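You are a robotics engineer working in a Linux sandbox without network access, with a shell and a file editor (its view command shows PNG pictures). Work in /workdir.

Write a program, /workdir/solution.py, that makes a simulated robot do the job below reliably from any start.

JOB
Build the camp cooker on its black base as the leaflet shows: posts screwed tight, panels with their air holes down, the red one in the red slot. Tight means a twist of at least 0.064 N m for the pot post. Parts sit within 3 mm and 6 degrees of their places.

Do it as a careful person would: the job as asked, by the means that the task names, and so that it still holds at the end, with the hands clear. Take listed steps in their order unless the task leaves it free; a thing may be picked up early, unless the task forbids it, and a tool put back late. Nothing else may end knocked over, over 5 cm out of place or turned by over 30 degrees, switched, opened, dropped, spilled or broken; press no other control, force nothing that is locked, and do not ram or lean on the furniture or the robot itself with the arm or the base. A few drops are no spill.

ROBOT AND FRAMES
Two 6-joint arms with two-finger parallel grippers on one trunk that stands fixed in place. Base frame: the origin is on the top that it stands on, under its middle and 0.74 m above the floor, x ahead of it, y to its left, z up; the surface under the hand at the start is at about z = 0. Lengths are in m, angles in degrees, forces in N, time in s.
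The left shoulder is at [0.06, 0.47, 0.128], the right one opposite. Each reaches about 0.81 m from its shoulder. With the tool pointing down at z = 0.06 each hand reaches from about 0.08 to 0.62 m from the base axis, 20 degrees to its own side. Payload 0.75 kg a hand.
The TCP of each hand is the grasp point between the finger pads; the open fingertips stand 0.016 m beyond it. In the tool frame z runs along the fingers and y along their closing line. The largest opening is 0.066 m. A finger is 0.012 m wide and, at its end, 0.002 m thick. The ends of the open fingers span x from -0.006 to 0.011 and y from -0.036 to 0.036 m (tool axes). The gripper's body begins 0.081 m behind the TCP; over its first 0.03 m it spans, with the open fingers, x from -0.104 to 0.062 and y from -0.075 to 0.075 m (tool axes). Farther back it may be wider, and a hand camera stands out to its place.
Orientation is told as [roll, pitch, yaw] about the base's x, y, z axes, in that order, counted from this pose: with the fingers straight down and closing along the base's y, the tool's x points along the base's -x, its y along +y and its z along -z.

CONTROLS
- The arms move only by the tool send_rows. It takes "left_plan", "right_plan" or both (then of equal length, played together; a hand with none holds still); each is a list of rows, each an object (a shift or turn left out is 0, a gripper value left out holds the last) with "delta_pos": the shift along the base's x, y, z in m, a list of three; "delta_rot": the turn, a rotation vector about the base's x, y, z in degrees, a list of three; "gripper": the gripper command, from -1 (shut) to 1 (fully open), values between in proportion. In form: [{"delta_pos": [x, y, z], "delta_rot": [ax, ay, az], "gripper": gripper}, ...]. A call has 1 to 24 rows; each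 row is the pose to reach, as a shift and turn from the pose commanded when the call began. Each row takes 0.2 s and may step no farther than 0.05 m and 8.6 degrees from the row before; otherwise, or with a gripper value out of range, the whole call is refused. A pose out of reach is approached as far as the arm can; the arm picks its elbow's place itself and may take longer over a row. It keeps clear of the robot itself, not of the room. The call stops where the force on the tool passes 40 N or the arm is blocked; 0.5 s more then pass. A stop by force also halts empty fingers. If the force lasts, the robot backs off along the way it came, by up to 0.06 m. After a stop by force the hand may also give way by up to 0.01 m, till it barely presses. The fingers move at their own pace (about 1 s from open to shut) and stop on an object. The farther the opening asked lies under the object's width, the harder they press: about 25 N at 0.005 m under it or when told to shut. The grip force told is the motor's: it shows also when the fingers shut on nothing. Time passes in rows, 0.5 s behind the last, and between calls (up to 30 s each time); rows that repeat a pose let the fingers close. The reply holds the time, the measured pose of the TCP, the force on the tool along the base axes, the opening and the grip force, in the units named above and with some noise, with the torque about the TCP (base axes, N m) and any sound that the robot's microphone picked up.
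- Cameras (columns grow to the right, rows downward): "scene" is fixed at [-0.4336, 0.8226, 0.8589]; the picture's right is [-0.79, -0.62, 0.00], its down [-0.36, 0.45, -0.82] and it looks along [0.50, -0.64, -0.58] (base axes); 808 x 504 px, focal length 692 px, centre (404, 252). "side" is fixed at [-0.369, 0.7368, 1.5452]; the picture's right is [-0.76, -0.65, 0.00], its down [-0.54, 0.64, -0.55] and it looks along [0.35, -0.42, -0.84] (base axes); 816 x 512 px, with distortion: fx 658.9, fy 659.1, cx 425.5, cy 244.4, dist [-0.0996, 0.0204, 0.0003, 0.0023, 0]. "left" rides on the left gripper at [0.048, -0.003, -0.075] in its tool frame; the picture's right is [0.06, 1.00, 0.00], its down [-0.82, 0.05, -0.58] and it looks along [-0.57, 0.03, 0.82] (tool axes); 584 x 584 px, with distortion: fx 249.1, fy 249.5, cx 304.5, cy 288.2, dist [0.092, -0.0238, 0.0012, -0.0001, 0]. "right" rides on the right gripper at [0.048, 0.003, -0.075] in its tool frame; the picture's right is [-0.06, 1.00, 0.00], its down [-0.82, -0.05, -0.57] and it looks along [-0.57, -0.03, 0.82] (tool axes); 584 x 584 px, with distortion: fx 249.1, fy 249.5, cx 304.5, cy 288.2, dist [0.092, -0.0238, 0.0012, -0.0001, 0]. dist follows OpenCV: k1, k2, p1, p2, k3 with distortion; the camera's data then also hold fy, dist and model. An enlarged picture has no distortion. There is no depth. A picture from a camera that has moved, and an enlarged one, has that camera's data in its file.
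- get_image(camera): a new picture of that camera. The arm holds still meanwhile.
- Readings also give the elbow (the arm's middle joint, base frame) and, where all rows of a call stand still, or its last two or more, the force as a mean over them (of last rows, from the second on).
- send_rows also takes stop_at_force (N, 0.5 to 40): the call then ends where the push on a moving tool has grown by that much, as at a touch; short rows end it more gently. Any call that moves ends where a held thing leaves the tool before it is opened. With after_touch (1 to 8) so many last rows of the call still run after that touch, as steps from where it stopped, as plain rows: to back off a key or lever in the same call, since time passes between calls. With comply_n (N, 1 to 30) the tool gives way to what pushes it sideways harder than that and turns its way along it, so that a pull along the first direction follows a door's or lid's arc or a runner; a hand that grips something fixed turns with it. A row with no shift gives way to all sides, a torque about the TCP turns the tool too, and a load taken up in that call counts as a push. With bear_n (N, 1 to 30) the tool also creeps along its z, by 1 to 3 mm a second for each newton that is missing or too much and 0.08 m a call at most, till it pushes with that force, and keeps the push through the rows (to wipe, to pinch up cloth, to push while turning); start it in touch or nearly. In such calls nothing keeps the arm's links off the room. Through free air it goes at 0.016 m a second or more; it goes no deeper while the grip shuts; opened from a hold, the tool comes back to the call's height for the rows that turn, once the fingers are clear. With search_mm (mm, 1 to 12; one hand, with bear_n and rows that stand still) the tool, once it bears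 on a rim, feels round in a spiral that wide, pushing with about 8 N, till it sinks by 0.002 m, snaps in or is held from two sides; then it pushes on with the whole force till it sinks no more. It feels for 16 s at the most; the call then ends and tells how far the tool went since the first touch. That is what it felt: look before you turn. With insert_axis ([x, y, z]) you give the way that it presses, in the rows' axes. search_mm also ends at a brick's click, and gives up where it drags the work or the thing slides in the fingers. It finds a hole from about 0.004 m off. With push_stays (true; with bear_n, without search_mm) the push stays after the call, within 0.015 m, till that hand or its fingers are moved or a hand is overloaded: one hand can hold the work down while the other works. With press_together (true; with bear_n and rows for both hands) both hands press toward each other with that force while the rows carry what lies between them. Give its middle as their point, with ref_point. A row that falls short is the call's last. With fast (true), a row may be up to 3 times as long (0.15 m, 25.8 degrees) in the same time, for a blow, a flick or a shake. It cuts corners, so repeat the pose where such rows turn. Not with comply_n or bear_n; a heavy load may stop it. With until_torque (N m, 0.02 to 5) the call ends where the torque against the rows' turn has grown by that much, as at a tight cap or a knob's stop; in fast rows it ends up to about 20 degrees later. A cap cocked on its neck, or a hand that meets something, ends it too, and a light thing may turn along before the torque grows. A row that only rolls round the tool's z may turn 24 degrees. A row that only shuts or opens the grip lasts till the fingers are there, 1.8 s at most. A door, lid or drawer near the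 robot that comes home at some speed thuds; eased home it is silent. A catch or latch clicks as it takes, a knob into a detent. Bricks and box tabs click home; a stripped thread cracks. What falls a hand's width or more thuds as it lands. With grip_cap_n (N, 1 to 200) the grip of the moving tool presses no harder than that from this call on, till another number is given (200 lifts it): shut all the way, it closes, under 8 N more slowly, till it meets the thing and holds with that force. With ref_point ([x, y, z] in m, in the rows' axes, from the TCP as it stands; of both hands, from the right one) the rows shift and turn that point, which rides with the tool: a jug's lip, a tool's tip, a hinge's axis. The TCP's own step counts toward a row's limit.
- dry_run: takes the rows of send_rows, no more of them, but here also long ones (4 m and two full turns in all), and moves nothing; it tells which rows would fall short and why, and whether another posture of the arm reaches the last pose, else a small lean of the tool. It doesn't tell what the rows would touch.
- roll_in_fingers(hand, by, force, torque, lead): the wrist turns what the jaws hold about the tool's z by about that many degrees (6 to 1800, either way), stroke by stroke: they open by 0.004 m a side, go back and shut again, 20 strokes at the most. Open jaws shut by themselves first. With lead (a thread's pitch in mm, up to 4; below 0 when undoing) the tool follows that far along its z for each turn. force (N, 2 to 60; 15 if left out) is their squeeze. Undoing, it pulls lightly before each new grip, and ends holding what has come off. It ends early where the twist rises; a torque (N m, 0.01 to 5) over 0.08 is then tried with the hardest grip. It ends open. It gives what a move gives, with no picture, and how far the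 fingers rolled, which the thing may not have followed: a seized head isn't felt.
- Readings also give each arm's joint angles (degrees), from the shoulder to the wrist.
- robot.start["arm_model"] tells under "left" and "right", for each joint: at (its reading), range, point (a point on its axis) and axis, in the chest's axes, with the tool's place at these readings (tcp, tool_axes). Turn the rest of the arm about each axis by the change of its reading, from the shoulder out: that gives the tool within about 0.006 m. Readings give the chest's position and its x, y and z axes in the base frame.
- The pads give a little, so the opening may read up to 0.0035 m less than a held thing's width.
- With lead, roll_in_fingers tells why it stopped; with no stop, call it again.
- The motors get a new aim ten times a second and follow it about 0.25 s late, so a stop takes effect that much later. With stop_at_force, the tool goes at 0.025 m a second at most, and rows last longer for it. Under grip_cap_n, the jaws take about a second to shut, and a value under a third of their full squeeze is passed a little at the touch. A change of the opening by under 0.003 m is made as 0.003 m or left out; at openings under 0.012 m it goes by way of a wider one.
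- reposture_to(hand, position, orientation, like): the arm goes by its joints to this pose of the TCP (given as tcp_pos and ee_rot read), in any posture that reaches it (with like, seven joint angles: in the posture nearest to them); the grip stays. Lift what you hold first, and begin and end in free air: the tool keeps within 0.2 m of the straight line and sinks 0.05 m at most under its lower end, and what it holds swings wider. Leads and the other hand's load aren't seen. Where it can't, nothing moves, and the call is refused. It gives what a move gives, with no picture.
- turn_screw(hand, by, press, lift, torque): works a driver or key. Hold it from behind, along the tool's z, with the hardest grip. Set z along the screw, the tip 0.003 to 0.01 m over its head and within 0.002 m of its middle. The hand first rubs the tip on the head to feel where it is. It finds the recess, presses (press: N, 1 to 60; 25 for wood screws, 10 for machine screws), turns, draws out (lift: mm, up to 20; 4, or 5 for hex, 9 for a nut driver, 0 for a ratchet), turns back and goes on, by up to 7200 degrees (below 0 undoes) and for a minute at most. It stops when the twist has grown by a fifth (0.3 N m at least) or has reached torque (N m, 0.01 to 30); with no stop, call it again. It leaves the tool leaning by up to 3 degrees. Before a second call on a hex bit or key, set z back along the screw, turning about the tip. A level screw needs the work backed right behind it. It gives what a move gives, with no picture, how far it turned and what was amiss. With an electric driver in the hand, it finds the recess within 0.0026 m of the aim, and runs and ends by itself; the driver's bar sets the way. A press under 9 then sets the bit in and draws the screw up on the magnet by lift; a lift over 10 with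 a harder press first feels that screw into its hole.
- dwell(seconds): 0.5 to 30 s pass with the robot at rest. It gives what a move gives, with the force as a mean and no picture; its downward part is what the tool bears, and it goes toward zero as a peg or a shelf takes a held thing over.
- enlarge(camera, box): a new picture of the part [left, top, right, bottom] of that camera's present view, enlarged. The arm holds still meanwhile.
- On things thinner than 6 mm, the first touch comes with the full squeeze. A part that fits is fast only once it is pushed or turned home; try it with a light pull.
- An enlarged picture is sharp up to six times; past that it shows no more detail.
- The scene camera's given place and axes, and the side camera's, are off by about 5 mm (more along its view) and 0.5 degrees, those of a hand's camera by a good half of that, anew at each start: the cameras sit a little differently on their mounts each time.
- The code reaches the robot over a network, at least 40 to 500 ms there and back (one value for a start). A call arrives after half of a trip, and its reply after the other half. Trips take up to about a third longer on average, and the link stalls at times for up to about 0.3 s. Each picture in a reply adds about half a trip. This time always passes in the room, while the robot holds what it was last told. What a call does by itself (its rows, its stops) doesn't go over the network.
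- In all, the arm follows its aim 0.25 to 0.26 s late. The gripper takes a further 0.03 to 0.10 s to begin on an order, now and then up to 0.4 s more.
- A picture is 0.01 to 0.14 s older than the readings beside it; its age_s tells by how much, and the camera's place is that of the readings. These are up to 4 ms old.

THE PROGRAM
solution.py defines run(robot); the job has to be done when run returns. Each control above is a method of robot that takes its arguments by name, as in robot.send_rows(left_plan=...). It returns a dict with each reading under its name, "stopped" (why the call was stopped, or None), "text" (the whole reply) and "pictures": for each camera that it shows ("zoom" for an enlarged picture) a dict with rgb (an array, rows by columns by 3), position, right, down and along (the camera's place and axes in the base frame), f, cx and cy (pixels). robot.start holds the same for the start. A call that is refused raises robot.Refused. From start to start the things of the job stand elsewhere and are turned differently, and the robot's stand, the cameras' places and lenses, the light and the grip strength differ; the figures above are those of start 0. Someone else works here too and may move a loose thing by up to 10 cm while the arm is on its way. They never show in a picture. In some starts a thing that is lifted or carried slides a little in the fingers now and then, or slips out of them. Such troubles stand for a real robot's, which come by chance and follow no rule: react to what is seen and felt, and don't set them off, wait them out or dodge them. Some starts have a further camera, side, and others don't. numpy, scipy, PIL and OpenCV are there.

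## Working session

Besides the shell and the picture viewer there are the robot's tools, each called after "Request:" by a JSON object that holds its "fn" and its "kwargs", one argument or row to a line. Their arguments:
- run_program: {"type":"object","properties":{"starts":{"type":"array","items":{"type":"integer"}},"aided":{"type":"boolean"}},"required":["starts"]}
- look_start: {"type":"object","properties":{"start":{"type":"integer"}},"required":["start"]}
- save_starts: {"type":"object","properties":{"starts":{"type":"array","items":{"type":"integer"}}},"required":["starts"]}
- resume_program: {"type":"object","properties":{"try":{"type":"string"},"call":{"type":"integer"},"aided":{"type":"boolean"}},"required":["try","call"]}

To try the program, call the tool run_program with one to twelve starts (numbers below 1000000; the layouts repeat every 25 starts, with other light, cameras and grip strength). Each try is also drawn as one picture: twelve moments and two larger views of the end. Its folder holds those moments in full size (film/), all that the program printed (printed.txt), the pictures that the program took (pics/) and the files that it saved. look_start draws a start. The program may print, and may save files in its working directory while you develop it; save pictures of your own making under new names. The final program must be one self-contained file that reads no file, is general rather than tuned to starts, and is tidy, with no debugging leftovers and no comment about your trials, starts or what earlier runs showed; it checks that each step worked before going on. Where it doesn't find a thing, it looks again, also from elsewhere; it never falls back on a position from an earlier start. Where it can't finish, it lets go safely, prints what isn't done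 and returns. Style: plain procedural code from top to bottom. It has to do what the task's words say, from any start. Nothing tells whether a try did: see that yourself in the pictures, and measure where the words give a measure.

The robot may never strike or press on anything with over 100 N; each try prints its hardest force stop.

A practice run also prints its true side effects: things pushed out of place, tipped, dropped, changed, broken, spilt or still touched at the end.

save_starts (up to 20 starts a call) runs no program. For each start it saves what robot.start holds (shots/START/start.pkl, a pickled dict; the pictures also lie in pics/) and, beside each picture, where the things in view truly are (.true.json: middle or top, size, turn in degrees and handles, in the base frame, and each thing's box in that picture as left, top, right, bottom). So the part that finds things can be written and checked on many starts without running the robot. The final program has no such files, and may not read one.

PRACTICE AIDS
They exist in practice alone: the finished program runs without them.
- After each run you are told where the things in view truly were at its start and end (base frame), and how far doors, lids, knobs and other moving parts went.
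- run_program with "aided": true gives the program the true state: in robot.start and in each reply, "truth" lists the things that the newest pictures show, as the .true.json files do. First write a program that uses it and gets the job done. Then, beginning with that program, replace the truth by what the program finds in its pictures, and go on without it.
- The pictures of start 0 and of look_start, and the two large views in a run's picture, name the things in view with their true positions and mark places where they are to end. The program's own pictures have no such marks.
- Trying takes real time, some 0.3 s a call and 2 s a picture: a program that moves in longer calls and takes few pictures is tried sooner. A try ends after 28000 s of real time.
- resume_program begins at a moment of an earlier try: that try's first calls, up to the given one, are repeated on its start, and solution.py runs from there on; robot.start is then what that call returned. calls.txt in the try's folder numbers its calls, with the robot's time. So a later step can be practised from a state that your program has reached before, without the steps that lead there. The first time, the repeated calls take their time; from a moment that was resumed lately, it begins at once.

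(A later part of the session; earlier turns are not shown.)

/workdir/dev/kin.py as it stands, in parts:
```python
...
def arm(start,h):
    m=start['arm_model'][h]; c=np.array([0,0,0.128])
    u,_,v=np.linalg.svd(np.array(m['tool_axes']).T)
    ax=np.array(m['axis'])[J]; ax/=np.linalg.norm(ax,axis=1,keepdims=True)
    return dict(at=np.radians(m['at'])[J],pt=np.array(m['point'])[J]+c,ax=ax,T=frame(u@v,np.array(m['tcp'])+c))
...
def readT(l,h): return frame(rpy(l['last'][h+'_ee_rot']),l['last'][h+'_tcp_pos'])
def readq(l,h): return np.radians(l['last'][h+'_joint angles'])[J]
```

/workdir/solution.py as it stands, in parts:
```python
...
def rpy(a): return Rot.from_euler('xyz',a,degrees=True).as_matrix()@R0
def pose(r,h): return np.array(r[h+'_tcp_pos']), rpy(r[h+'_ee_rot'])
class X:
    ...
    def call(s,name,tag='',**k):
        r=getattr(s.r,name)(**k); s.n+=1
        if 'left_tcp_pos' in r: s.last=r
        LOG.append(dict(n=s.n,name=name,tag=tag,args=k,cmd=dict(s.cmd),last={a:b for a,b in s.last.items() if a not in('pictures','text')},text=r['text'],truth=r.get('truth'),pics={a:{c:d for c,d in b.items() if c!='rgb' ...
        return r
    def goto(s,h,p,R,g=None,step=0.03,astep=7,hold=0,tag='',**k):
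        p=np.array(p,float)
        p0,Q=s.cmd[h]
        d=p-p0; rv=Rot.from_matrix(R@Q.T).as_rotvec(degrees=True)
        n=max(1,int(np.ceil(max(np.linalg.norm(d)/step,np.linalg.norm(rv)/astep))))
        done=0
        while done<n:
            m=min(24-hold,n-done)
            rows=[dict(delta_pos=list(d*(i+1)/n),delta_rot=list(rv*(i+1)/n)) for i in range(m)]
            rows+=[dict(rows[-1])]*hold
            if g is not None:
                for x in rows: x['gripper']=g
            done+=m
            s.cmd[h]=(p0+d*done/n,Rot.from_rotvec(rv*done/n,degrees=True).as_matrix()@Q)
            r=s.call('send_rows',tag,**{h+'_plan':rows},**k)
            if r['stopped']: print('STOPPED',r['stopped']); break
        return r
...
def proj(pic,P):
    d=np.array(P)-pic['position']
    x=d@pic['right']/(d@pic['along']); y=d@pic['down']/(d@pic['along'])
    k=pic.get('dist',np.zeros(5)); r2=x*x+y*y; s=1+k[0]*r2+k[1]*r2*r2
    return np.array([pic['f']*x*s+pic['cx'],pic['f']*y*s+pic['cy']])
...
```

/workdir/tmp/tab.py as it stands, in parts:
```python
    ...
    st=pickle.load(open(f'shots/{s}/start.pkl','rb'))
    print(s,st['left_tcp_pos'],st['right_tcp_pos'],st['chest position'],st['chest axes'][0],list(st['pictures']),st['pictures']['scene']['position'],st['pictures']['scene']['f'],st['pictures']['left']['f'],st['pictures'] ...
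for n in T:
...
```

View /workdir/tmp/m.png

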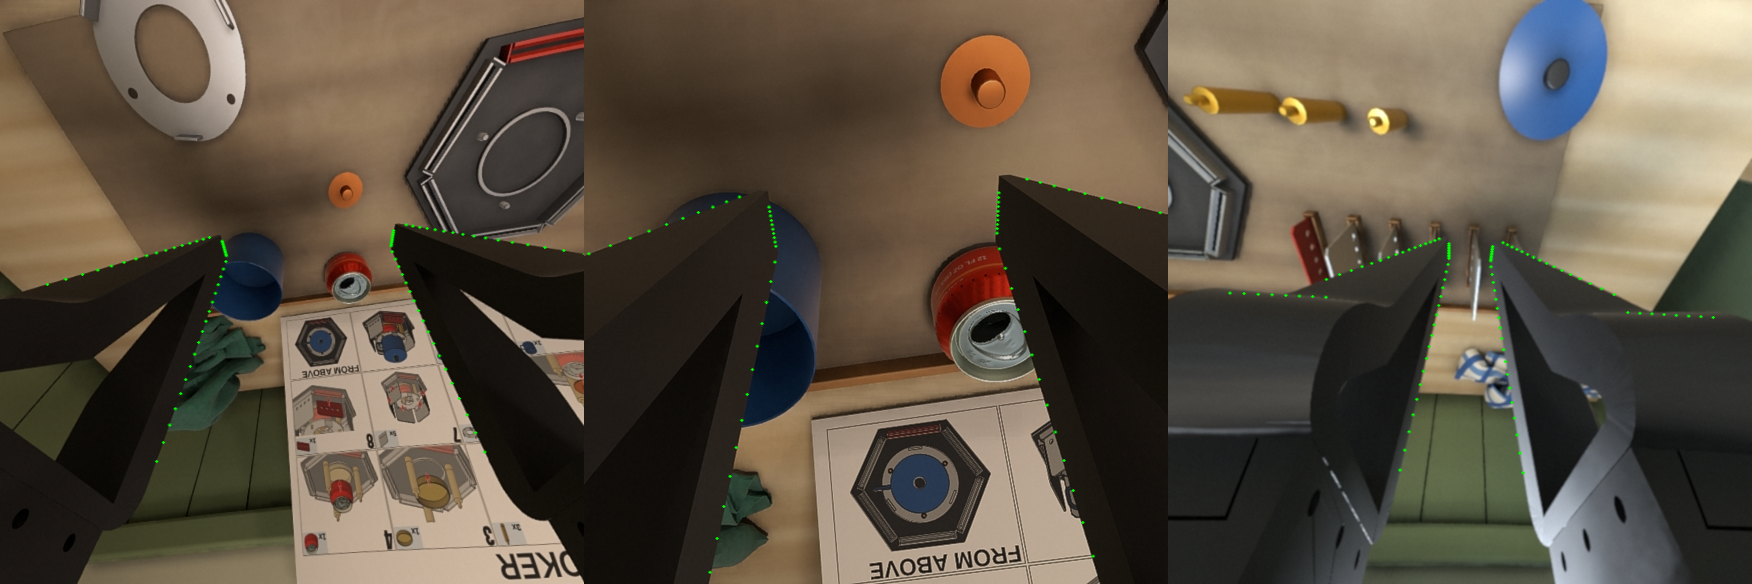

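```bash
mkdir -p /workdir/src; cd /workdir; cat > src/10_geom.py <<'E'
# ---------------------------------------------------------------- geometry


def turn(vector):
    """Rotation matrix of a rotation vector."""
    return cv2.Rodrigues(np.array(vector, float))[0]


def frame(rotation=None, origin=(0, 0, 0)):
    pose = np.eye(4)
    pose[:3, 3] = origin
    if rotation is not None:
        pose[:3, :3] = rotation
    return pose


def shift(x=0.0, y=0.0, z=0.0):
    return frame(origin=(x, y, z))


def spin(angle):
    """A turn about z."""
    return frame(turn([0, 0, angle]))


def twist(six):
    return frame(turn(six[3:]), six[:3])


def untwist(pose):
    return np.r_[pose[:3, 3], Rotation.from_matrix(pose[:3, :3]).as_rotvec()]


def gap(pose, goal):
    """Shift and turn, about the world's axes, that lead from pose to goal."""
    return np.r_[goal[:3, 3] - pose[:3, 3], Rotation.from_matrix(goal[:3, :3] @ pose[:3, :3].T).as_rotvec()]


def apply(pose, points):
    return np.asarray(points) @ pose[:3, :3].T + pose[:3, 3]


def unit(vector):
    return vector / (norm(vector, axis=-1, keepdims=True) + 1e-12)


def wrap(angle, period=2 * np.pi):
    return (angle + period / 2) % period - period / 2


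def bearing(vector):
    return np.arctan2(vector[1], vector[0])


def tilt_of(pose):
    return np.arccos(np.clip(pose[2, 2], -1, 1))


def spread(*values):
    """Six standard deviations from millimetres and degrees, given as (shift, turn) or all six."""
    values = np.repeat(values, 6 // len(values))
    return values * [MM, MM, MM, DEG, DEG, DEG]


def righted(pose, axis=(0, 0, 1)):
    """The pose turned the shortest way, about its origin, so that its z lies along the axis."""
    cross = np.cross(pose[:3, 2], axis)
    angle = np.arctan2(norm(cross), pose[:3, 2] @ axis)
    return frame(turn(unit(cross) * angle) @ pose[:3, :3], pose[:3, 3])


def hand_pose(point, heading, lean=0.0, bank=0.0):
    """Fingers down, the camera looking toward the heading; lean swings the fingertips that way."""
    return frame(turn([0, 0, heading]) @ turn([0, -lean, 0]) @ turn([bank, 0, 0]) @ FINGERS_DOWN, point)


def jacobian(function, x):
    value = function(x)
    return value, np.array([(function(x + 1e-5 * e) - value) / 1e-5 for e in np.eye(len(x))]).T


E
cat > src/00_head.py <<'E'
"""Builds the camp cooker with two soft arms, guided by the hand cameras."""
from types import SimpleNamespace

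import cv2
import numpy as np
from numpy.linalg import inv, norm
from scipy.spatial import ConvexHull
from scipy.spatial.transform import Rotation

MM = 0.001
DEG = np.pi / 180
FINGERS_DOWN = np.diag([-1.0, 1.0, -1.0])
JOINTS = [0, 1, 3, 4, 5, 6]
WIDEST = 0.066
TIP = 0.0166
MAT = 0.009

cell = SimpleNamespace()


class Trouble(Exception):
    """A step did not work."""


E
cat > src/20_arm.py <<'E'
# ---------------------------------------------------------------- the arms

# Unknowns of an arm: its stand (6), joint zeros (6), sag under weight (6), camera mount (6).
UNKNOWN_SPREAD = np.r_[spread(4, 4, 4, 0.8, 0.8, 1.0), np.array([1.5, 1, 1, 3, 3, 4]) * DEG,
                       np.array([0.001, 0.15, 0.25, 0.8, 0.8, 0.001]) * DEG, spread(3, 0.25)]
STICTION = np.array([0.22, 0.8, 0.65, 0.14, 0.25, 0.22]) * DEG


def reported_tool(reading, hand):
    rotation = Rotation.from_euler("xyz", reading[hand + "_ee_rot"], degrees=True).as_matrix()
    return frame(rotation @ FINGERS_DOWN, reading[hand + "_tcp_pos"])


def reported_camera(picture):
    axes = Rotation.from_matrix(np.c_[picture["right"], picture["down"], picture["along"]])
    return frame(axes.as_matrix(), picture["position"])


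def new_arm(start, hand):
    model = start["arm_model"][hand]
    chest = np.array(start["chest position"])
    tool_axes = Rotation.from_matrix(np.array(model["tool_axes"]).T).as_matrix()
    arm = SimpleNamespace(
        hand=hand, zero=np.radians(model["at"])[JOINTS], limits=np.radians(model["range"])[JOINTS],
        points=np.array(model["point"])[JOINTS] + chest, axes=unit(np.array(model["axis"])[JOINTS]),
        tool_at_zero=frame(tool_axes, model["tcp"] + chest), unknowns=np.zeros(24), sightings=[],
        mount_seen=None, held=None, mount=inv(reported_tool(start, hand)) @ reported_camera(start["pictures"][hand]))
    arm.shoulder = arm.points[1]
    arm.joints = arm.zero.copy()
    arm.aim = arm.zero.copy()
    arm.slack = np.zeros(6)
    return arm


def chain(arm, joints):
    """Nominal tool pose, with every joint's axis and a point on it."""
    pose, axes, points = np.eye(4), [], []
    for axis, point, angle in zip(arm.axes, arm.points, joints - arm.zero):
        axes.append(pose[:3, :3] @ axis)
        points.append(apply(pose, point))
        rotation = turn(axis * angle)
        pose = pose @ frame(rotation, point - rotation @ point)
    return pose @ arm.tool_at_zero, np.array(axes), np.array(points)


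def motion_matrix(arm, joints, point=None):
    """Shift of a point riding on the tool, and the tool's turn, per turn of each joint."""
    pose, axes, points = chain(arm, joints)
    return np.r_[np.cross(axes, (pose[:3, 3] if point is None else point) - points).T, axes.T]


def weight_torques(arm, joints):
    pose, axes, points = chain(arm, joints)
    links = [(1, 8.0, (points[1] + points[2]) / 2), (2, 7.0, (points[2] + points[4]) / 2),
             (5, 9.0, apply(pose, [0, 0, -0.12]))]
    torques = np.zeros(6)
    for last, weight, centre in links:
        lever = centre - points
        torques[:last + 1] += (weight * (axes[:, 1] * lever[:, 0] - axes[:, 0] * lever[:, 1]))[:last + 1]
    return torques


def true_tool(arm, joints=None, unknowns=None, torques=None):
    """Where the tool really is at these motor angles."""
    joints = arm.joints if joints is None else joints
    unknowns = arm.unknowns if unknowns is None else unknowns
    torques = weight_torques(arm, joints) if torques is None else torques
    stand = shift(*arm.shoulder) @ twist(unknowns[:6]) @ shift(*-arm.shoulder)
    return stand @ chain(arm, joints + unknowns[6:12] + unknowns[12:18] * torques)[0]


def true_mount(arm, unknowns=None):
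    return twist((arm.unknowns if unknowns is None else unknowns)[18:]) @ arm.mount


def solve_joints(arm, goal, joints, nominal=False):
    """Motor angles that bring the tool to the goal, or None."""
    joints = np.array(joints, float)
    for _ in range(30):
        error = gap(chain(arm, joints)[0] if nominal else true_tool(arm, joints), goal)
        if np.abs(error).max() < 1e-5:
            return joints
        step = np.linalg.solve(motion_matrix(arm, joints), error)
        joints += step * min(1.0, 0.4 / np.abs(step).max())
    return None


def posture(arm, goal):
    """Motor angles for the goal with room left in every joint, or None."""
    outward = bearing(goal[:3, 3] - goal[:3, 2] * 0.2 - arm.shoulder)
    guess = np.array([0, 20, 65, 0, 95, 0]) * DEG
    guess[0] = arm.zero[0] + arm.axes[0, 2] * wrap(outward - bearing(arm.points[4] - arm.shoulder))
    pose, axes, _ = chain(arm, guess)
    swung = righted(goal, pose[:3, 2])
    guess[5] = wrap(gap(pose, swung)[3:] @ axes[5])
    joints = solve_joints(arm, goal, guess)
    if joints is None:
        return None
    joints[5] = wrap(joints[5])
    margin = np.array([5, 3, 14, 5, 3, 6]) * DEG
    inside = (joints > arm.limits[:, 0] + margin) & (joints < arm.limits[:, 1] - margin)
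    return joints if inside.all() else None


def take_reading(reading):
    cell.reading = reading
    for arm in cell.arms:
        rough = np.radians(reading[arm.hand + "_joint angles"])[JOINTS]
        exact = solve_joints(arm, reported_tool(reading, arm.hand), rough, nominal=True)
        arm.joints = rough if exact is None else exact
        arm.opening = reading[arm.hand + "_gripper_width"]
        arm.force = np.array(reading[arm.hand + "_contact_force"])


def send_aims(arm, aims, **options):
    """Plays the motor aims as rows. Tells whether they all ran."""
    for first in range(0, len(aims), 24):
        origin, batch = chain(arm, arm.aim)[0], aims[first:first + 24]
        steps = [gap(origin, chain(arm, aim)[0]) for aim in batch]
        rows = [{"delta_pos": s[:3].tolist(), "delta_rot": np.degrees(s[3:]).tolist()} for s in steps]
        reading = cell.robot.send_rows(**{arm.hand + "_plan": rows}, **options)
        take_reading(reading)
        arm.aim = np.array(batch[-1])
        if reading["stopped"] or "out of reach" in reading["text"]:
            arm.aim = arm.joints + arm.slack
            return False
    return True


def straight_path(arm, start, goal, pace):
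    """Motor angles along a straight line of the tool, eased at both ends."""
    ends = chain(arm, start)[0], chain(arm, goal)[0]
    swing = sum(norm(gap(*[chain(arm, start + (goal - start) * (k + i) / 4)[0] for i in (0, 1)])[3:]) for k in range(4))
    count = int(1.6 * max(norm(ends[1][:3, 3] - ends[0][:3, 3]) / pace, swing / (7 * DEG))) + 2
    path = []
    for t in 0.5 - 0.5 * np.cos(np.pi * np.arange(1, count + 1) / count):
        joints = start + (goal - start) * t
        pose = frame(chain(arm, joints)[0][:3, :3], ends[0][:3, 3] * (1 - t) + ends[1][:3, 3] * t)
        exact = solve_joints(arm, pose, joints, nominal=True)
        fits = exact is not None and np.all(np.abs(exact - arm.limits.mean(1)) < np.ptp(arm.limits, axis=1) / 2 - 2 * DEG)
        path.append(exact if fits else joints)
    return path


def travel(arm, *goals, pace=0.04):
    """Moves through the poses in free air, to within some millimetres."""
    aims, start = [], arm.aim - arm.slack
    for goal in goals:
        joints = posture(arm, goal)
        if joints is None:
            raise Trouble("the %s hand cannot reach %s" % (arm.hand, goal[:3, 3].round(3)))
        aims += [step + arm.slack for step in straight_path(arm, start, joints, pace)]
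        start = joints
    if not send_aims(arm, aims):
        raise Trouble("the %s hand was stopped on its way" % arm.hand)


def set_opening(arm, width, **options):
    """Opens or shuts the fingers and waits for them."""
    row = {"gripper": float(np.clip(2 * width / WIDEST - 1, -1, 1))}
    take_reading(cell.robot.send_rows(**{arm.hand + "_plan": [row, row, row]}, **options))


E
cat > src/30_see.py <<'E'
# ---------------------------------------------------------------- shapes
# An edge sample is a row: point (3), direction (3), and which side is brighter (+1, -1, or 0 for either).


def line(start, end, count, bright=0):
    start, end = np.array(start, float), np.array(end, float)
    points = start + (end - start) * ((np.arange(count) + 0.5) / count)[:, None]
    return np.c_[points, np.tile(unit(end - start), (count, 1)), np.full(count, bright)]


def circle(radius, z, count, centre=(0, 0), bright=0):
    a = 2 * np.pi * (np.arange(count) + 0.5) / count
    return np.c_[centre[0] + radius * np.cos(a), centre[1] + radius * np.sin(a), np.full(count, z),
                 -np.sin(a), np.cos(a), np.zeros(count), np.full(count, bright)]


def moved(pose, edges):
    return np.c_[apply(pose, edges[:, :3]), edges[:, 3:6] @ pose[:3, :3].T, edges[:, 6]]


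def flanks(low, high, eye, count):
    """The two outline lines of a cone, given by (radius, z) at its ends, as seen from the eye."""
    radius_at_eye = low[0] + (high[0] - low[0]) * (eye[2] - low[1]) / (high[1] - low[1])
    cosine = radius_at_eye / (np.hypot(eye[0], eye[1]) + 1e-9)
    if abs(cosine) >= 0.97:
        return np.zeros((0, 7))
    angles = bearing(eye) + np.array([1, -1]) * np.arccos(cosine)
    return np.concatenate([line(*[(r * np.cos(a), r * np.sin(a), z) for r, z in (low, high)], count) for a in angles])


def behind_hull(planes, points, eye):
    """Which points a convex solid hides from the eye."""
    height, rate = points @ planes[:, :3].T + planes[:, 3], (eye - points) @ planes[:, :3].T
    crossing = -height / np.where(np.abs(rate) < 1e-12, 1e-12, rate)
    enters = np.where(rate < 0, crossing, 0).max(1)
    leaves = np.where(rate >= 0, crossing, 1).min(1)
    return np.maximum(enters, 0.004) < leaves


def behind_lathe(profile, points, eye):
    """Which points a surface of revolution, given as (radius, z) corners, hides from the eye."""
    ray = eye - points
    hidden = np.zeros(len(points), bool)
    for (r0, z0), (r1, z1) in zip(profile[:-1], profile[1:]):
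        if abs(z1 - z0) < 1e-9:
            t = (z0 - points[:, 2]) / (ray[:, 2] + 1e-12)
            radius = norm(points[:, :2] + t[:, None] * ray[:, :2], axis=1)
            hidden |= (t > 0.004) & (t < 1) & (radius > min(r0, r1)) & (radius < max(r0, r1))
            continue
        slope = (r1 - r0) / (z1 - z0)
        radius, growth = r0 + slope * (points[:, 2] - z0), slope * ray[:, 2]
        a = (ray[:, :2] ** 2).sum(1) - growth ** 2 + 1e-15
        b = (points[:, :2] * ray[:, :2]).sum(1) - radius * growth
        square = b * b - a * ((points[:, :2] ** 2).sum(1) - radius ** 2)
        for side in (1, -1):
            t = (-b + side * np.sqrt(np.abs(square))) / a
            z = points[:, 2] + t * ray[:, 2]
            hidden |= (square > 1e-13) & (t > 0.004) & (t < 1) & (z > min(z0, z1)) & (z < max(z0, z1))
    return hidden


def shape(name, edges, profile=(), cones=(), hulls=()):
    """A thing's marked edges, the cones whose outline shows, and the solids that hide what lies behind."""
    return SimpleNamespace(name=name, edges=np.concatenate(edges), profile=np.array(profile) * MM,
                           cones=np.array(cones) * MM, hulls=[np.unique(ConvexHull(h).equations.round(7), axis=0) for h in hulls])


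def hidden_by(thing, pose, points, eye):
    points, eye = apply(inv(pose), points), apply(inv(pose), eye)
    hidden = behind_lathe(thing.profile, points, eye)
    for planes in thing.hulls:
        hidden |= behind_hull(planes, points, eye)
    return hidden


def own_edges(thing, eye):
    """The edge samples of a thing that show from an eye given in the thing's frame."""
    outline = [flanks(low, high, eye, max(3, int((high[1] - low[1]) / 0.003))) for low, high in thing.cones]
    edges = np.concatenate([thing.edges] + outline)
    return edges[~hidden_by(thing, np.eye(4), edges[:, :3], eye)]


def finger_shape(side):
    """One finger, its pad at y = 0."""
    def at(*corners):
        return np.array(corners) * [MM, side * MM, MM]
    edges = [line(*at((7.5, 0.22, 16.63), (-1.0, 0.18, 16.59)), 10, -side),
             line(*at((8.29, 3.12, 16), (17.0, 21.3, -26.7)), 15, side),
             line(*at((-1.54, 0.18, 16.59), (-25.16, 6.82, -47.8)), 18, -side)]
    wedge = at((11.5, -1, 17.5), (-2.5, -1, 17.5), (11.5, 4, 17.5), (-2.5, 4, 17.5),
               (26, 2, -45), (-29, 2, -55), (22, 30, -42), (-29, 30, -55))
    root = at((29, 2, -45), (29, 38, -45), (36, 2, -56), (36, 38, -56), (-29, 2, -50), (-29, 38, -50),
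              (25, 2, -80), (25, 60, -80), (-29, 2, -80), (-29, 60, -80))
    return shape("finger", edges, hulls=[wedge, root])


def base_shape():
    """The base, its red slot toward -x: the bright tops of the slots, the pan's seat and the studs."""
    edges = [circle(0.03400, 0.0149, 48, bright=-1), circle(0.03685, 0.0149, 48, bright=1)]
    for k in range(6):
        slot = [line((x, -0.037, 0.022), (x, 0.037, 0.022), 14, bright)
                for x, bright in ((0.07234, -1), (0.07463, 1), (0.08139, -1), (0.08362, 1))]
        if k != 3:
            slot += [line((0.074, side * y, 0.022), (0.083, side * y, 0.022), 3, side * bright)
                     for y, bright in ((0.04057, 1), (0.04186, -1)) for side in (1, -1)]
        edges.append(moved(spin(k * 60 * DEG), np.concatenate(slot)))
    edges += [circle(0.002, 0.019, 8, spin(k * 120 * DEG)[:2, 0] * STUD_RADIUS, 1) for k in range(3)]
    return shape("base", edges)


STUD_RADIUS = 0.047
SLOT_RADIUS = 0.078
PLATE = 0.012
FINGERS = {side: finger_shape(side) for side in (1, -1)}
BASE = base_shape()

#PARTS

# ---------------------------------------------------------------- seeing


def pixels(view, points):
    """Picture coordinates of points given in the camera's frame."""
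    depth = np.maximum(points[..., 2], 1e-3)
    x, y = points[..., 0] / depth, points[..., 1] / depth
    if view.dist is not None:
        k1, k2, p1, p2, k3 = view.dist
        r = np.minimum(x * x + y * y, 3.0)
        grow = 1 + r * (k1 + r * (k2 + r * k3))
        x, y = x * grow + 2 * p1 * x * y + p2 * (r + 2 * x * x), y * grow + p1 * (r + 2 * y * y) + 2 * p2 * x * y
    return np.stack([view.fx * x + view.cx, view.fy * y + view.cy], -1)


def in_picture(view, spots, margin=4):
    return np.all((spots > margin) & (spots < np.array(view.image.shape[1::-1]) - 1 - margin), axis=-1)


def sample(image, spots, border=cv2.BORDER_CONSTANT):
    spots = np.clip(spots, -9999, 9999).astype(np.float32)
    return cv2.remap(image, spots[..., 0], spots[..., 1], cv2.INTER_LINEAR, borderMode=border)


def make_view(arm, picture):
    exact = solve_joints(arm, reported_camera(picture) @ inv(arm.mount), arm.joints, nominal=True)
    arm.joints = arm.joints if exact is None else exact
    view = SimpleNamespace(
        arm=arm, joints=arm.joints.copy(), opening=arm.opening, slopes={},
        image=cv2.GaussianBlur(picture["rgb"].astype(np.float32), (0, 0), 0.7), dist=picture.get("dist"),
        fx=picture["f"], fy=picture.get("fy", picture["f"]), cx=picture["cx"] - 0.5, cy=picture["cy"] - 0.5)
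    place_view(view)
    return view


def place_view(view):
    view.tool = true_tool(view.arm, view.joints)
    view.camera = view.tool @ true_mount(view.arm)


def look(arm, points=None, margin=12):
    """A picture from the hand's camera, enlarged round the points if they are given."""
    if points is not None:
        spots = pixels(arm.lens, apply(inv(true_tool(arm) @ true_mount(arm)), points))
        size = arm.lens.image.shape[0]
        low, high = np.clip(spots.min(0) - margin, 0, size), np.clip(spots.max(0) + margin, 0, size)
        half = max((high - low).max() / 2, size / 11)
        if half < 0.45 * size:
            centre = np.clip((low + high) / 2, half, size - half)
            box = np.r_[centre - half, centre + half].tolist()
            return make_view(arm, cell.robot.enlarge(camera=arm.hand, box=box)["pictures"]["zoom"])
    return make_view(arm, cell.robot.get_image(camera=arm.hand)["pictures"][arm.hand])


def in_the_way(view, points, but=None):
    """Which world points are hidden by the fingers, by what they hold or by what is built."""
    things = [(FINGERS[side], view.tool @ shift(y=side * view.opening / 2)) for side in (1, -1)] + cell.built
    if view.arm.held is not None:
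        things.append((view.arm.held.thing, view.tool @ view.arm.held.pose))
    hidden = np.zeros(len(points), bool)
    for thing, pose in things:
        if but is None or thing is not but[0] or norm(pose[:3, 3] - but[1][:3, 3]) > 0.03:
            hidden |= hidden_by(thing, pose, points, view.camera[:3, 3])
    return hidden


def showing(view, thing, pose):
    """The edge samples of a thing at this pose that the view should show."""
    edges = own_edges(thing, apply(inv(pose), view.camera[:3, 3]))
    points = apply(pose, edges[:, :3])
    seen = in_picture(view, pixels(view, apply(inv(view.camera), points)))
    if thing.name != "finger":
        seen &= ~in_the_way(view, points, (thing, pose))
    return edges[seen]


def edge_spots(view, poses, edges):
    """Places and normals in the picture of edge samples, for one pose or a stack of poses."""
    to_camera = inv(view.camera) @ poses
    axes = np.swapaxes(to_camera[..., :3, :3], -1, -2)
    points = edges[:, :3] @ axes + to_camera[..., None, :3, 3]
    spots = pixels(view, points)
    along = unit(pixels(view, points + 1e-4 * edges[:, 3:6] @ axes) - spots)
    return spots, np.stack([along[..., 1], -along[..., 0]], -1)


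def nearest_edges(view, spots, normals, bright, reach):
    """How far along each normal the picture has an edge; NaN where it has none."""
    steps = np.arange(-reach - 1, reach + 1.01, 0.5)
    across = spots[:, None] + steps[:, None] * normals[:, None]
    along = (normals[:, ::-1] * [-1.5, 1.5])[:, None]
    profile = sum(sample(view.image, across + k * along, cv2.BORDER_REPLICATE) for k in (-1, 0, 1)) / 3
    change, steps = profile[:, 2:] - profile[:, :-2], steps[1:-1]
    strength = np.sqrt((change ** 2).mean(2)) * (bright[:, None] * change.mean(2) >= 0)
    before, here, after = strength[:, :-2], strength[:, 1:-1], strength[:, 2:]
    merit = ((here >= after) & (here > before) & (here > 2.5)) * np.sqrt(here) * np.exp(-1.4 * (steps[1:-1] / reach) ** 2)
    best = np.arange(len(spots)), merit.argmax(1)
    refined = 0.25 * (before[best] - after[best]) / np.minimum(before[best] - 2 * here[best] + after[best], -1e-6)
    return np.where(merit[best] > 0, steps[1:-1][best[1]] + refined, np.nan)


def fit_pose(views, thing, pose, doubt, reaches=(8, 5, 3, 2), prior=None):
    """Draws a thing's edges onto those in the views. doubt is the spread round the prior, in the thing's axes."""
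    prior = pose if prior is None else prior
    x, information = untwist(inv(prior) @ pose), np.diag(doubt ** -2.0)
    misses, expected = np.zeros(0), 0
    for reach in reaches:
        pose, matches, expected = prior @ twist(x), [], 0
        for view in views:
            edges = showing(view, thing, pose)
            expected += len(edges)
            if len(edges):
                spots, normals = edge_spots(view, pose, edges)
                offsets = nearest_edges(view, spots, normals, edges[:, 6], reach)
                found = np.isfinite(offsets)
                matches.append((view, edges[found, :3], (spots + offsets[:, None] * normals)[found], normals[found]))
        if sum(len(match[1]) for match in matches) < 6:
            return SimpleNamespace(pose=pose, share=0.0, count=0, covariance=np.diag(doubt ** 2))

        def errors(y):
            return np.concatenate([((pixels(view, apply(inv(view.camera) @ prior @ twist(y), points)) - goals) * normals).sum(1)
                                   for view, points, goals, normals in matches])
        misses, slopes = jacobian(errors, x)
        step = np.zeros(6)
        for scale in np.geomspace(reach, max(0.5, reach / 6), 6):
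            weights = 1 / (1 + ((misses + slopes @ step) / scale) ** 2) ** 2
            information = slopes.T @ (slopes * weights[:, None]) + np.diag(doubt ** -2.0)
            step = -np.linalg.solve(information, slopes.T @ (weights * misses) + x / doubt ** 2)
        x, misses = x + step, misses + slopes @ step
    count = int((np.abs(misses) < 1.2).sum())
    return SimpleNamespace(pose=prior @ twist(x), share=count / expected, count=count, covariance=inv(information))


def slope_map(view, blur):
    """Per pixel, the colour slope of the channel that changes most, levelled off toward length one."""
    if blur not in view.slopes:
        image = cv2.GaussianBlur(view.image, (0, 0), blur)
        dx, dy = cv2.Sobel(image, cv2.CV_32F, 1, 0) * blur / 8, cv2.Sobel(image, cv2.CV_32F, 0, 1) * blur / 8
        channel = (dx * dx + dy * dy).argmax(2)[..., None]
        slope = np.dstack([np.take_along_axis(d, channel, 2) for d in (dx, dy)])
        view.slopes[blur] = slope / (norm(slope, axis=2, keepdims=True) + 5)
    return view.slopes[blur]


def agreement(view, poses, edges, blur):
    """For each of a stack of poses, how well the picture's slopes cross the edges (0 to 1)."""
    spots, normals = edge_spots(view, poses, edges)
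    slopes = sample(slope_map(view, blur), spots)
    crossing = (slopes * normals).sum(-1)
    either = np.abs(crossing) - np.abs((slopes * normals[..., ::-1] * [1, -1]).sum(-1))
    return np.where(edges[:, 6] == 0, either, crossing * edges[:, 6]).mean(-1)


def search_pose(views, thing, pose, span, blur=1.5, tries=2000):
    """The pose within the span, in the thing's axes, whose edges agree best with the views."""
    shown = [(view, showing(view, thing, pose)) for view in views]
    shown = [(view, edges[::len(edges) // 130 + 1]) for view, edges in shown if len(edges)]
    dice = np.random.default_rng(0)
    trials = np.r_[np.zeros((1, 6)), dice.uniform(-1, 1, (tries, 6)) * span]
    for scatter in (0.2, 0.12, 0.07, 0.04, 0.02, 0.0):
        poses = np.tile(np.eye(4), (len(trials), 1, 1))
        poses[:, :3, :3], poses[:, :3, 3] = Rotation.from_rotvec(trials[:, 3:]).as_matrix(), trials[:, :3]
        merit = sum((len(edges) * agreement(view, pose @ poses, edges, blur) for view, edges in shown), np.zeros(len(trials)))
        best = trials[np.argsort(-merit, kind="stable")[:15]]
        trials = np.r_[best, np.repeat(best, 30, 0) + dice.normal(size=(450, 6)) * span * scatter]
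    return pose @ twist(best[0])


E
cat > src/40_cal.py <<'E'
# ---------------------------------------------------------------- calibration


def recalibrate(arm):
    """Fits the arm's unknowns to all its sightings of the base and of its own fingers."""
    def errors(unknowns):
        mount = true_mount(arm, unknowns)
        parts = [unknowns / UNKNOWN_SPREAD]
        if arm.mount_seen is not None:
            parts.append(arm.mount_seen.weight @ untwist(inv(arm.mount_seen.pose) @ arm.mount @ inv(mount)))
        for seen in arm.sightings:
            camera = true_tool(arm, seen.joints, unknowns, seen.torques) @ mount
            miss = seen.weight @ untwist(inv(seen.base) @ inv(camera) @ cell.base)
            parts.append(miss / (1 + miss @ miss / 30) ** 0.25)
        return np.concatenate(parts)
    for _ in range(12):
        values, slopes = jacobian(errors, arm.unknowns)
        step = np.linalg.lstsq(slopes, values, rcond=None)[0]
        arm.unknowns = arm.unknowns - step
        if np.abs(step).max() < 1e-4:
            break


def weight_of(fit, floor):
    return np.linalg.cholesky(inv(fit.covariance + np.diag(floor ** 2))).T


def calibrate_mount(arm):
    """Finds how the camera sits on the hand from the fingers at two openings."""
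    views = []
    for width in (0.03, WIDEST):
        set_opening(arm, width)
        set_opening(arm, width)
        view = look(arm, apply(true_tool(arm), [(0, y, z) for y in (-0.04, 0.04) for z in (-0.015, 0.03)]))
        view.camera = arm.mount
        edges = [moved(shift(y=side * width / 2), FINGERS[side].edges) for side in (1, -1)]
        views.append((view, shape("finger", edges)))
    pose, doubt = np.eye(4), spread(3, 0.25)
    for view, fingers in views:
        if view is views[0][0]:
            pose = search_pose([view], fingers, pose, spread(8, 6, 9, 0, 0, 0), blur=3)
        fit = fit_pose([view], fingers, pose, doubt, prior=np.eye(4))
        pose = fit.pose
        if fit.share > 0.6:
            arm.mount_seen = SimpleNamespace(pose=fit.pose, weight=weight_of(fit, spread(0.15, 0.02)))
    if arm.mount_seen is None:
        raise Trouble("the %s camera does not show its fingers" % arm.hand)
    recalibrate(arm)


def top_view(view, centre, z, half, step=MM):
    """The picture as it would look from straight above on the plane at height z; rows run along x."""
    offsets = np.arange(-half, half + step / 2, step)
    x, y = np.meshgrid(centre[0] + offsets, centre[1] + offsets, indexing="ij")
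    points = np.stack([x, y, np.full_like(x, z)], -1)
    return sample(view.image, pixels(view, apply(inv(view.camera), points))), points


def find_base(view):
    """The base anywhere under the camera, as this view's uncalibrated place has it; None if it is not there."""
    image, points = top_view(view, view.tool[:2, 3], MAT + 0.02, 0.3)
    ridges = cv2.morphologyEx(image.max(2), cv2.MORPH_TOPHAT, np.ones((7, 7), np.uint8))
    ridges = cv2.GaussianBlur(ridges / (ridges + 25), (0, 0), 1.5)
    candidates = []
    for angle in np.arange(-30, 30, 3) * DEG:
        pattern = np.zeros((201, 201), np.float32)
        marks = np.round(apply(spin(angle), BASE.edges[:, :3]) / MM).astype(int) + 100
        pattern[marks[:, 0], marks[:, 1]] = 1
        match = cv2.matchTemplate(ridges, cv2.GaussianBlur(pattern, (0, 0), 2.5), cv2.TM_CCOEFF)
        _, merit, _, (column, row) = cv2.minMaxLoc(match)
        candidates.append((merit, angle, row + 100, column + 100))
    _, angle, row, column = max(candidates)
    pose = shift(*points[row, column, :2], MAT) @ spin(angle)
    pose = search_pose([view], BASE, pose, spread(8, 8, 16, 8, 8, 4), tries=6000)
    redness = []
    for k in range(6):
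        slot = apply(pose @ spin(k * 60 * DEG), line((-SLOT_RADIUS, -0.03, 0.02), (-SLOT_RADIUS, 0.03, 0.02), 20)[:, :3])
        colour = sample(view.image, pixels(view, apply(inv(view.camera), slot))[None])[0].mean(0)
        redness.append((colour[0] - colour[1]) / (colour[0] + 20))
    pose = pose @ spin(np.argmax(redness) * 60 * DEG)
    fit = fit_pose([view], BASE, pose, spread(10, 4), reaches=(4, 3, 2, 2))
    return fit if fit.share > 0.6 and fit.count > 150 and max(redness) > 0.25 else None


def note_sighting(view, fit):
    arm = view.arm
    arm.sightings.append(SimpleNamespace(joints=view.joints, torques=weight_torques(arm, view.joints),
                                         base=inv(view.camera) @ fit.pose, weight=weight_of(fit, spread(0.12, 0.04))))
    recalibrate(arm)
    place_view(view)


def base_outline():
    return apply(cell.base, circle(0.092, 0.02, 12)[:, :3])


def viewpoint(target, heading, distance, lean=0.0, bank=0.0):
    """A hand pose from which the target shows in the middle of the picture's free half."""
    pose = hand_pose((0, 0, 0), heading, lean, bank)
    return shift(*(target - apply(pose, [0.048 - 0.1 * distance, 0, distance - 0.075]))) @ pose


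def locate_base(arm):
    """Looks for the base from above, and sets the world frame by it if that is not yet done."""
    side = np.sign(arm.shoulder[1])
    first = np.array([0.33, 0.0, MAT]) if cell.base is None else cell.base[:3, 3]
    for offset in ((0, 0), (0.03, 0.08 * side), (-0.06, 0), (0.06, 0), (0, -0.08 * side), (0, 0.18 * side)):
        target = first + np.r_[offset, 0]
        poses = [viewpoint(target, bearing(target - arm.shoulder), 0.32, lean * DEG) for lean in (0, 10, 20, 30)]
        poses = [pose for pose in poses if posture(arm, pose) is not None]
        if not poses:
            continue
        travel(arm, poses[0])
        view = look(arm)
        fit = find_base(view)
        if fit is not None:
            if cell.base is None:
                middle = apply(fit.pose, [0, 0, 0.02])
                cell.base = shift(middle[0], middle[1], MAT) @ spin(bearing(fit.pose[:3, 0]))
            return note_sighting(view, fit)
    raise Trouble("the base was not found")


def calibrate_arm(arm):
    """Sights the base from several postures to learn where the hand really is."""
    calibrate_mount(arm)
    locate_base(arm)
    centre = apply(cell.base, [0, 0, 0.02])
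    outward, side = bearing(centre - arm.shoulder), np.sign(arm.shoulder[1])
    for heading, distance, lean, bank in ((0, 0.26, 15, 0), (50, 0.25, 5, 12), (110, 0.26, 0, 20), (40, 0.36, 35, 0),
                                          (-25, 0.36, 40, 0), (-50, 0.25, 10, -14), (-110, 0.26, -5, -20), (0, 0.23, 22, 0)):
        pose = viewpoint(centre, outward + side * heading * DEG, distance, lean * DEG, side * bank * DEG)
        if posture(arm, pose) is None:
            continue
        travel(arm, pose)
        view = look(arm, base_outline(), margin=25 if len(arm.sightings) < 4 else 8)
        guess = search_pose([view], BASE, cell.base, spread(14, 14, 10, 3, 3, 3) / len(arm.sightings) ** 0.5, blur=2, tries=4000)
        fit = fit_pose([view], BASE, guess, spread(10, 4), reaches=(5, 3, 2, 2))
        if fit.share > 0.6:
            note_sighting(view, fit)
    if len(arm.sightings) < 5:
        raise Trouble("the %s camera saw too little of the base" % arm.hand)


def park(arm):
    side = np.sign(arm.shoulder[1])
    here = true_tool(arm)
    travel(arm, hand_pose((0.30, 0.30 * side, max(0.2, min(here[2, 3], 0.26))), -side * 30 * DEG))


def begin(robot):
    cell.robot, cell.base, cell.built = robot, None, []
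    cell.left, cell.right = cell.arms = [new_arm(robot.start, hand) for hand in ("left", "right")]
    take_reading(robot.start)
    for arm in cell.arms:
        arm.lens = make_view(arm, robot.start["pictures"][arm.hand])


E
cat > dev/wrap.py <<'E'
# ======== development wrapper
import pickle, time, os, traceback
np.set_printoptions(precision=2,suppress=True,linewidth=220)
S6=np.array([1e3,1e3,1e3,57.296,57.296,57.296])
LOG=[]; TRUTH={}; NFIT=[0]; DEV=SimpleNamespace(draw=True,save=True,nview=0)
class Proxy:
    def __init__(s,r): s._r=r; s.start=r.start; s.Refused=r.Refused; s.n=0; s.truth=r.start.get('truth')
    def __getattr__(s,name):
        def f(**k):
            r=getattr(s._r,name)(**k); s.n+=1
            if r.get('truth') is not None: s.truth=r['truth']
            LOG.append(dict(n=s.n,name=name,args=k,r={a:b for a,b in r.items() if a!='pictures'}))
            ex=[t for t in r['text'].split('\n') if t.split(':')[0] not in r and 'times;' not in t and t!='taken']
            if ex or r['stopped']: print(f'   [{s.n} {name}]',r['stopped'],ex)
            return r
        return f
def truth(name,near=None):
    T=[t for t in cell.robot.truth or [] if name in t['name']]
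    if near is not None: T=sorted(T,key=lambda t:norm(np.array(t['centre'])-near))[:1]
    return [(t['centre'],t['yaw'],t['tilt']) for t in T]
def packview(v): return dict(hand=v.arm.hand,joints=v.joints,opening=v.opening,dist=v.dist,fx=v.fx,fy=v.fy,cx=v.cx,cy=v.cy,tool=v.tool,camera=v.camera,id=v.id,held=None if v.arm.held is None else (v.arm.held.thing.name,v.arm.held.pose))
VIEWS={}; FITS=[]
_mv=make_view
def make_view(arm,picture):
    v=_mv(arm,picture); DEV.nview+=1; v.id=DEV.nview; v.rgb=picture['rgb']; v.call=cell.robot.n; VIEWS[v.id]=dict(packview(v),call=v.call,truth=cell.robot.truth,base=cell.base,built=[(t.name,p) for t,p in cell.built])
    if DEV.save: cv2.imwrite(f'v{v.id:03d}.png',picture['rgb'][:,:,::-1])
    return v
def overlay(v,thing,pose,img=None,col=(0,255,0)):
    img=v.rgb[:,:,::-1].copy() if img is None else img; E=showing(v,thing,pose)
    if len(E):
        for u in edge_spots(v,pose,E)[0]: cv2.circle(img,(int(u[0]*16),int(u[1]*16)),18,col,-1,cv2.LINE_AA,4)
    return img
_fp=fit_pose
def fit_pose(views,thing,pose,doubt,reaches=(8,5,3,2),prior=None,**k):
    f=_fp(views,thing,pose,doubt,reaches,prior,**k); NFIT[0]+=1
    FITS.append(dict(n=NFIT[0],views=[packview(v) for v in views],thing=thing.name,pose0=pose,prior=prior,doubt=doubt,pose=f.pose,share=f.share,count=f.count,built=[(t.name,p) for t,p in cell.built]))
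    if DEV.draw: print(f'      fit{NFIT[0]} c{cell.robot.n} v{[v.id for v in views]} {thing.name} share {f.share:.2f} n {f.count} at',f.pose[:3,3]*1e3,f'tilt {tilt_of(f.pose)/DEG:.1f} d',gap(pose if prior is None else prior,f.pose)*S6)
    return f
def dev_run(robot,body):
    t0=time.time(); c0=time.process_time()
    try: body(Proxy(robot))
    except Exception: traceback.print_exc(file=__import__('sys').stdout)
    print('real',round(time.time()-t0),'cpu',round(time.process_time()-c0))
    pickle.dump(dict(log=LOG,views=VIEWS,fits=FITS,extra=getattr(DEV,'extra',None),start={a:b for a,b in robot.start.items() if a!='pictures'}),open('log.pkl','wb'))
E
cat > dev/build.sh <<'E'
#!/bin/bash
# usage: build.sh [experiment]  -> solution.py
cd /workdir
python3 - "$@" <<'P'
import sys,glob,os
parts=sorted(glob.glob('src/[0-9]*.py'))
t=''.join(open(f).read() for f in parts)
t=t.replace('#PARTS\n',open('src/parts.py').read() if os.path.exists('src/parts.py') else '')
open('dev/core.py','w').write(t)
if len(sys.argv)>1: t+='\n'+open('dev/wrap.py').read()+open(sys.argv[1]).read()
open('solution.py','w').write(t.rstrip()+'\n')
P
python3 -c "import ast;ast.parse(open('/workdir/solution.py').read())"
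E
chmod +x dev/build.sh
cat > dev/e3.py <<'E'
def body(robot):
    begin(robot); rng=np.random.default_rng(1); DEV.extra=[]
    park(cell.left)
    for arm in (cell.right,cell.left):
        calibrate_arm(arm)
        u=arm.unknowns; print(arm.hand,'stand',u[:6]*S6,'zero',u[6:12]/DEG,'sag',u[12:18]/DEG,'mount',u[18:]*S6,'finger',untwist(inv(arm.mount_seen.pose))*S6)
        for s in arm.sightings: print('   res',untwist(inv(s.base)@inv(true_tool(arm,s.joints)@true_mount(arm))@cell.base)*S6)
        p=apply(cell.base,[0,0.06 if arm.hand=='left' else 0,0.12])
        travel(arm,hand_pose(p,bearing(p-arm.shoulder),10*DEG))
        a0=arm.aim.copy()
        for i in range(60):
            n=(1,3,6)[i//20]
            goal=a0+np.clip(arm.aim-a0+rng.normal(size=6)*STICTION*rng.choice([0.5,1.5]),-3*STICTION,3*STICTION)
            send_aims(arm,[arm.aim+(goal-arm.aim)*(k+1)/n for k in range(n)])
            q1=arm.joints.copy()
            take_reading(robot.dwell(seconds=0.7))
            DEV.extra.append((arm.hand,n,arm.aim.copy(),q1,arm.joints.copy()))
        park(arm)
def run(robot): dev_run(robot,body)
E
dev/build.sh dev/e3.py
```

```text
(no output)
```

Request:
{"fn": "run_program", "kwargs": {
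  "starts": [1]
}}

```text
start 1: the program ran to its end; ended at 417 s after 281 calls; force stops 0; side effects: none; picture: runs/007_start1/film.png
truly, at the start (base frame, m): priming pan middle [0.143, -0.043, 0.008], turned 12.0 degrees; red can stove middle [0.443, -0.225, 0.032], turned -54.0 degrees; copper filler cover middle [0.34, -0.22, 0.018], turned -90.0 degrees; pot ring middle [0.217, -0.352, 0.02], turned -160.0 degrees; blue brew pot middle [0.41, -0.36, 0.044], turned -90.0 degrees; blue brew lid middle [0.254, 0.338, 0.024], turned -74.0 degrees; low windscreen panel middle [0.4, 0.1, 0.032], turned 0.0 degrees; tall windscreen panel middle [0.4, 0.147, 0.052], turned 0.0 degrees; tall windscreen panel middle [0.4, 0.192, 0.052], turned 0.0 degrees; tall windscreen panel middle [0.4, 0.237, 0.052], turned 0.0 degrees; tall windscreen panel middle [0.4, 0.282, 0.052], turned 0.0 degrees; tall windscreen panel middle [0.4, 0.327, 0.052], turned 0.0 degrees; pot post middle [0.265, 0.095, 0.051], turned -90.0 degrees; pot post middle [0.265, 0.15, 0.051], turned -90.0 degrees; pot post middle [0.265, 0.205, 0.051], turned -90.0 degrees; cooker base middle [0.335, -0.055, 0.02], turned -90.0 degrees
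truly, at the end (base frame, m): priming pan middle [0.143, -0.043, 0.008], turned 12.0 degrees; red can stove middle [0.443, -0.225, 0.032], turned -54.0 degrees; copper filler cover middle [0.34, -0.22, 0.018], turned -90.0 degrees; pot ring middle [0.217, -0.352, 0.02], turned -160.0 degrees; blue brew pot middle [0.41, -0.36, 0.044], turned -90.0 degrees; blue brew lid middle [0.254, 0.338, 0.024], turned -74.0 degrees; low windscreen panel middle [0.4, 0.1, 0.032], turned 0.0 degrees; tall windscreen panel middle [0.4, 0.147, 0.052], turned 0.0 degrees; tall windscreen panel middle [0.4, 0.192, 0.052], turned 0.0 degrees; tall windscreen panel middle [0.4, 0.237, 0.052], turned 0.0 degrees; tall windscreen panel middle [0.4, 0.282, 0.052], turned 0.0 degrees; tall windscreen panel middle [0.4, 0.327, 0.052], turned 0.0 degrees; pot post middle [0.265, 0.095, 0.051], turned -90.0 degrees; pot post middle [0.265, 0.15, 0.051], turned -90.0 degrees; pot post middle [0.265, 0.205, 0.051], turned -90.0 degrees; cooker base middle [0.335, -0.055, 0.02], turned -90.0 degrees
fit4 c11 v[6] base share 0.98 n 474 at [328.58 -71.96  11.48] tilt 2.1 d [ 0.28 -0.14  0.54  0.38 -0.01 -0.02]
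      fit5 c13 v[7] base share 1.00 n 512 at [332.36 -66.87   8.46] tilt 1.1 d [-0.12 -0.44  1.15 -0.97  0.12 -0.24]
      fit6 c15 v[8] base share 0.99 n 511 at [333.91 -72.64  11.42] tilt 2.0 d [-0.08 -0.22  0.21  0.03  0.24 -0.17]
      fit7 c17 v[9] base share 0.98 n 506 at [329.31 -72.5    6.9 ] tilt 1.6 d [-0.19 -0.84  0.73 -0.39  0.02  0.03]
      fit8 c19 v[10] base share 1.00 n 467 at [324.89 -73.69   4.22] tilt 1.3 d [ 0.14  0.06 -0.06  0.56 -0.31 -0.15]
      fit9 c21 v[11] base share 1.00 n 477 at [329.66 -72.13   9.25] tilt 0.2 d [ 0.11 -0.18  0.29 -0.32 -0.13 -0.17]
right stand [ 23.63 -36.1   -3.09   1.14  -0.88   1.49] zero [ 3.35  0.96 -1.42 -0.4  -2.54  4.38] sag [-0.    0.02  0.48 -0.07  0.38  0.  ] mount [-2.64 -1.72 -0.57  0.08  0.5   0.32] finger [-2.9  -1.58 -0.46 -0.05  0.04  0.27]
   res [-0.08 -0.4  -1.08 -0.21  0.08 -0.14]
   res [-0.15 -0.03 -0.25 -0.04 -0.06 -0.05]
   res [ 0.12 -0.04 -0.01  0.26 -0.09  0.15]
   res [ 0.2  -0.45  0.57 -0.28  0.2   0.18]
   res [ 2.56  0.34  3.83  0.03 -0.85 -0.03]
   res [-0.23  0.24 -0.12  0.08 -0.01  0.02]
      fit10 c149 v[12] finger share 0.96 n 76 at [-0.56  1.14  1.87] tilt 0.1 d [-0.56  1.14  1.87  0.06  0.07  0.01]
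      fit11 c149 v[13] finger share 0.98 n 64 at [0.01 1.12 0.63] tilt 0.2 d [ 0.01  1.12  0.63  0.06  0.17 -0.05]
      fit12 c151 v[14] base share 0.99 n 510 at [331.11 -63.91  11.96] tilt 1.3 d [-0.08  0.15 -0.54  0.17 -0.05 -0.15]
      fit13 c153 v[15] base share 1.00 n 499 at [330.07 -65.1    8.24] tilt 1.6 d [ 0.18 -0.21 -0.27 -1.09 -0.05 -0.37]
      fit14 c155 v[16] base share 0.98 n 505 at [326.71 -69.83   7.32] tilt 0.9 d [ 0.36 -0.16 -0.39  0.11 -0.13 -0.09]
      fit15 c157 v[17] base share 0.89 n 459 at [335.03 -73.09  18.31] tilt 1.8 d [ 0.08  0.7   1.54 -0.49 -0.16  0.2 ]
      fit16 c159 v[18] base share 0.97 n 480 at [329.3  -71.62   8.53] tilt 0.2 d [ 0.21 -0.2  -0.03 -0.26 -0.53  0.08]
left stand [-33.63 -37.65  -2.13   0.56  -0.37   3.1 ] zero [-0.3  -1.43 -0.54 -0.98  1.47  5.15] sag [ 0.    0.09  0.23  0.05 -0.83  0.  ] mount [ 0.03 -1.23 -0.58 -0.04 -0.2   0.05] finger [-0.01 -1.12 -0.63 -0.06 -0.17  0.05]
   res [-0.12 -0.13 -0.18  0.04  0.17  0.04]
   res [ 0.36  0.28 -0.13 -0.16  0.17 -0.  ]
   res [-0.4  -0.2   0.39  0.65  0.05  0.27]
   res [-0.24 -0.93 -0.77 -0.34 -0.35  0.22]
   res [-0.07  0.06  0.19 -0.07  0.02 -0.  ]
real 290 cpu 6
```

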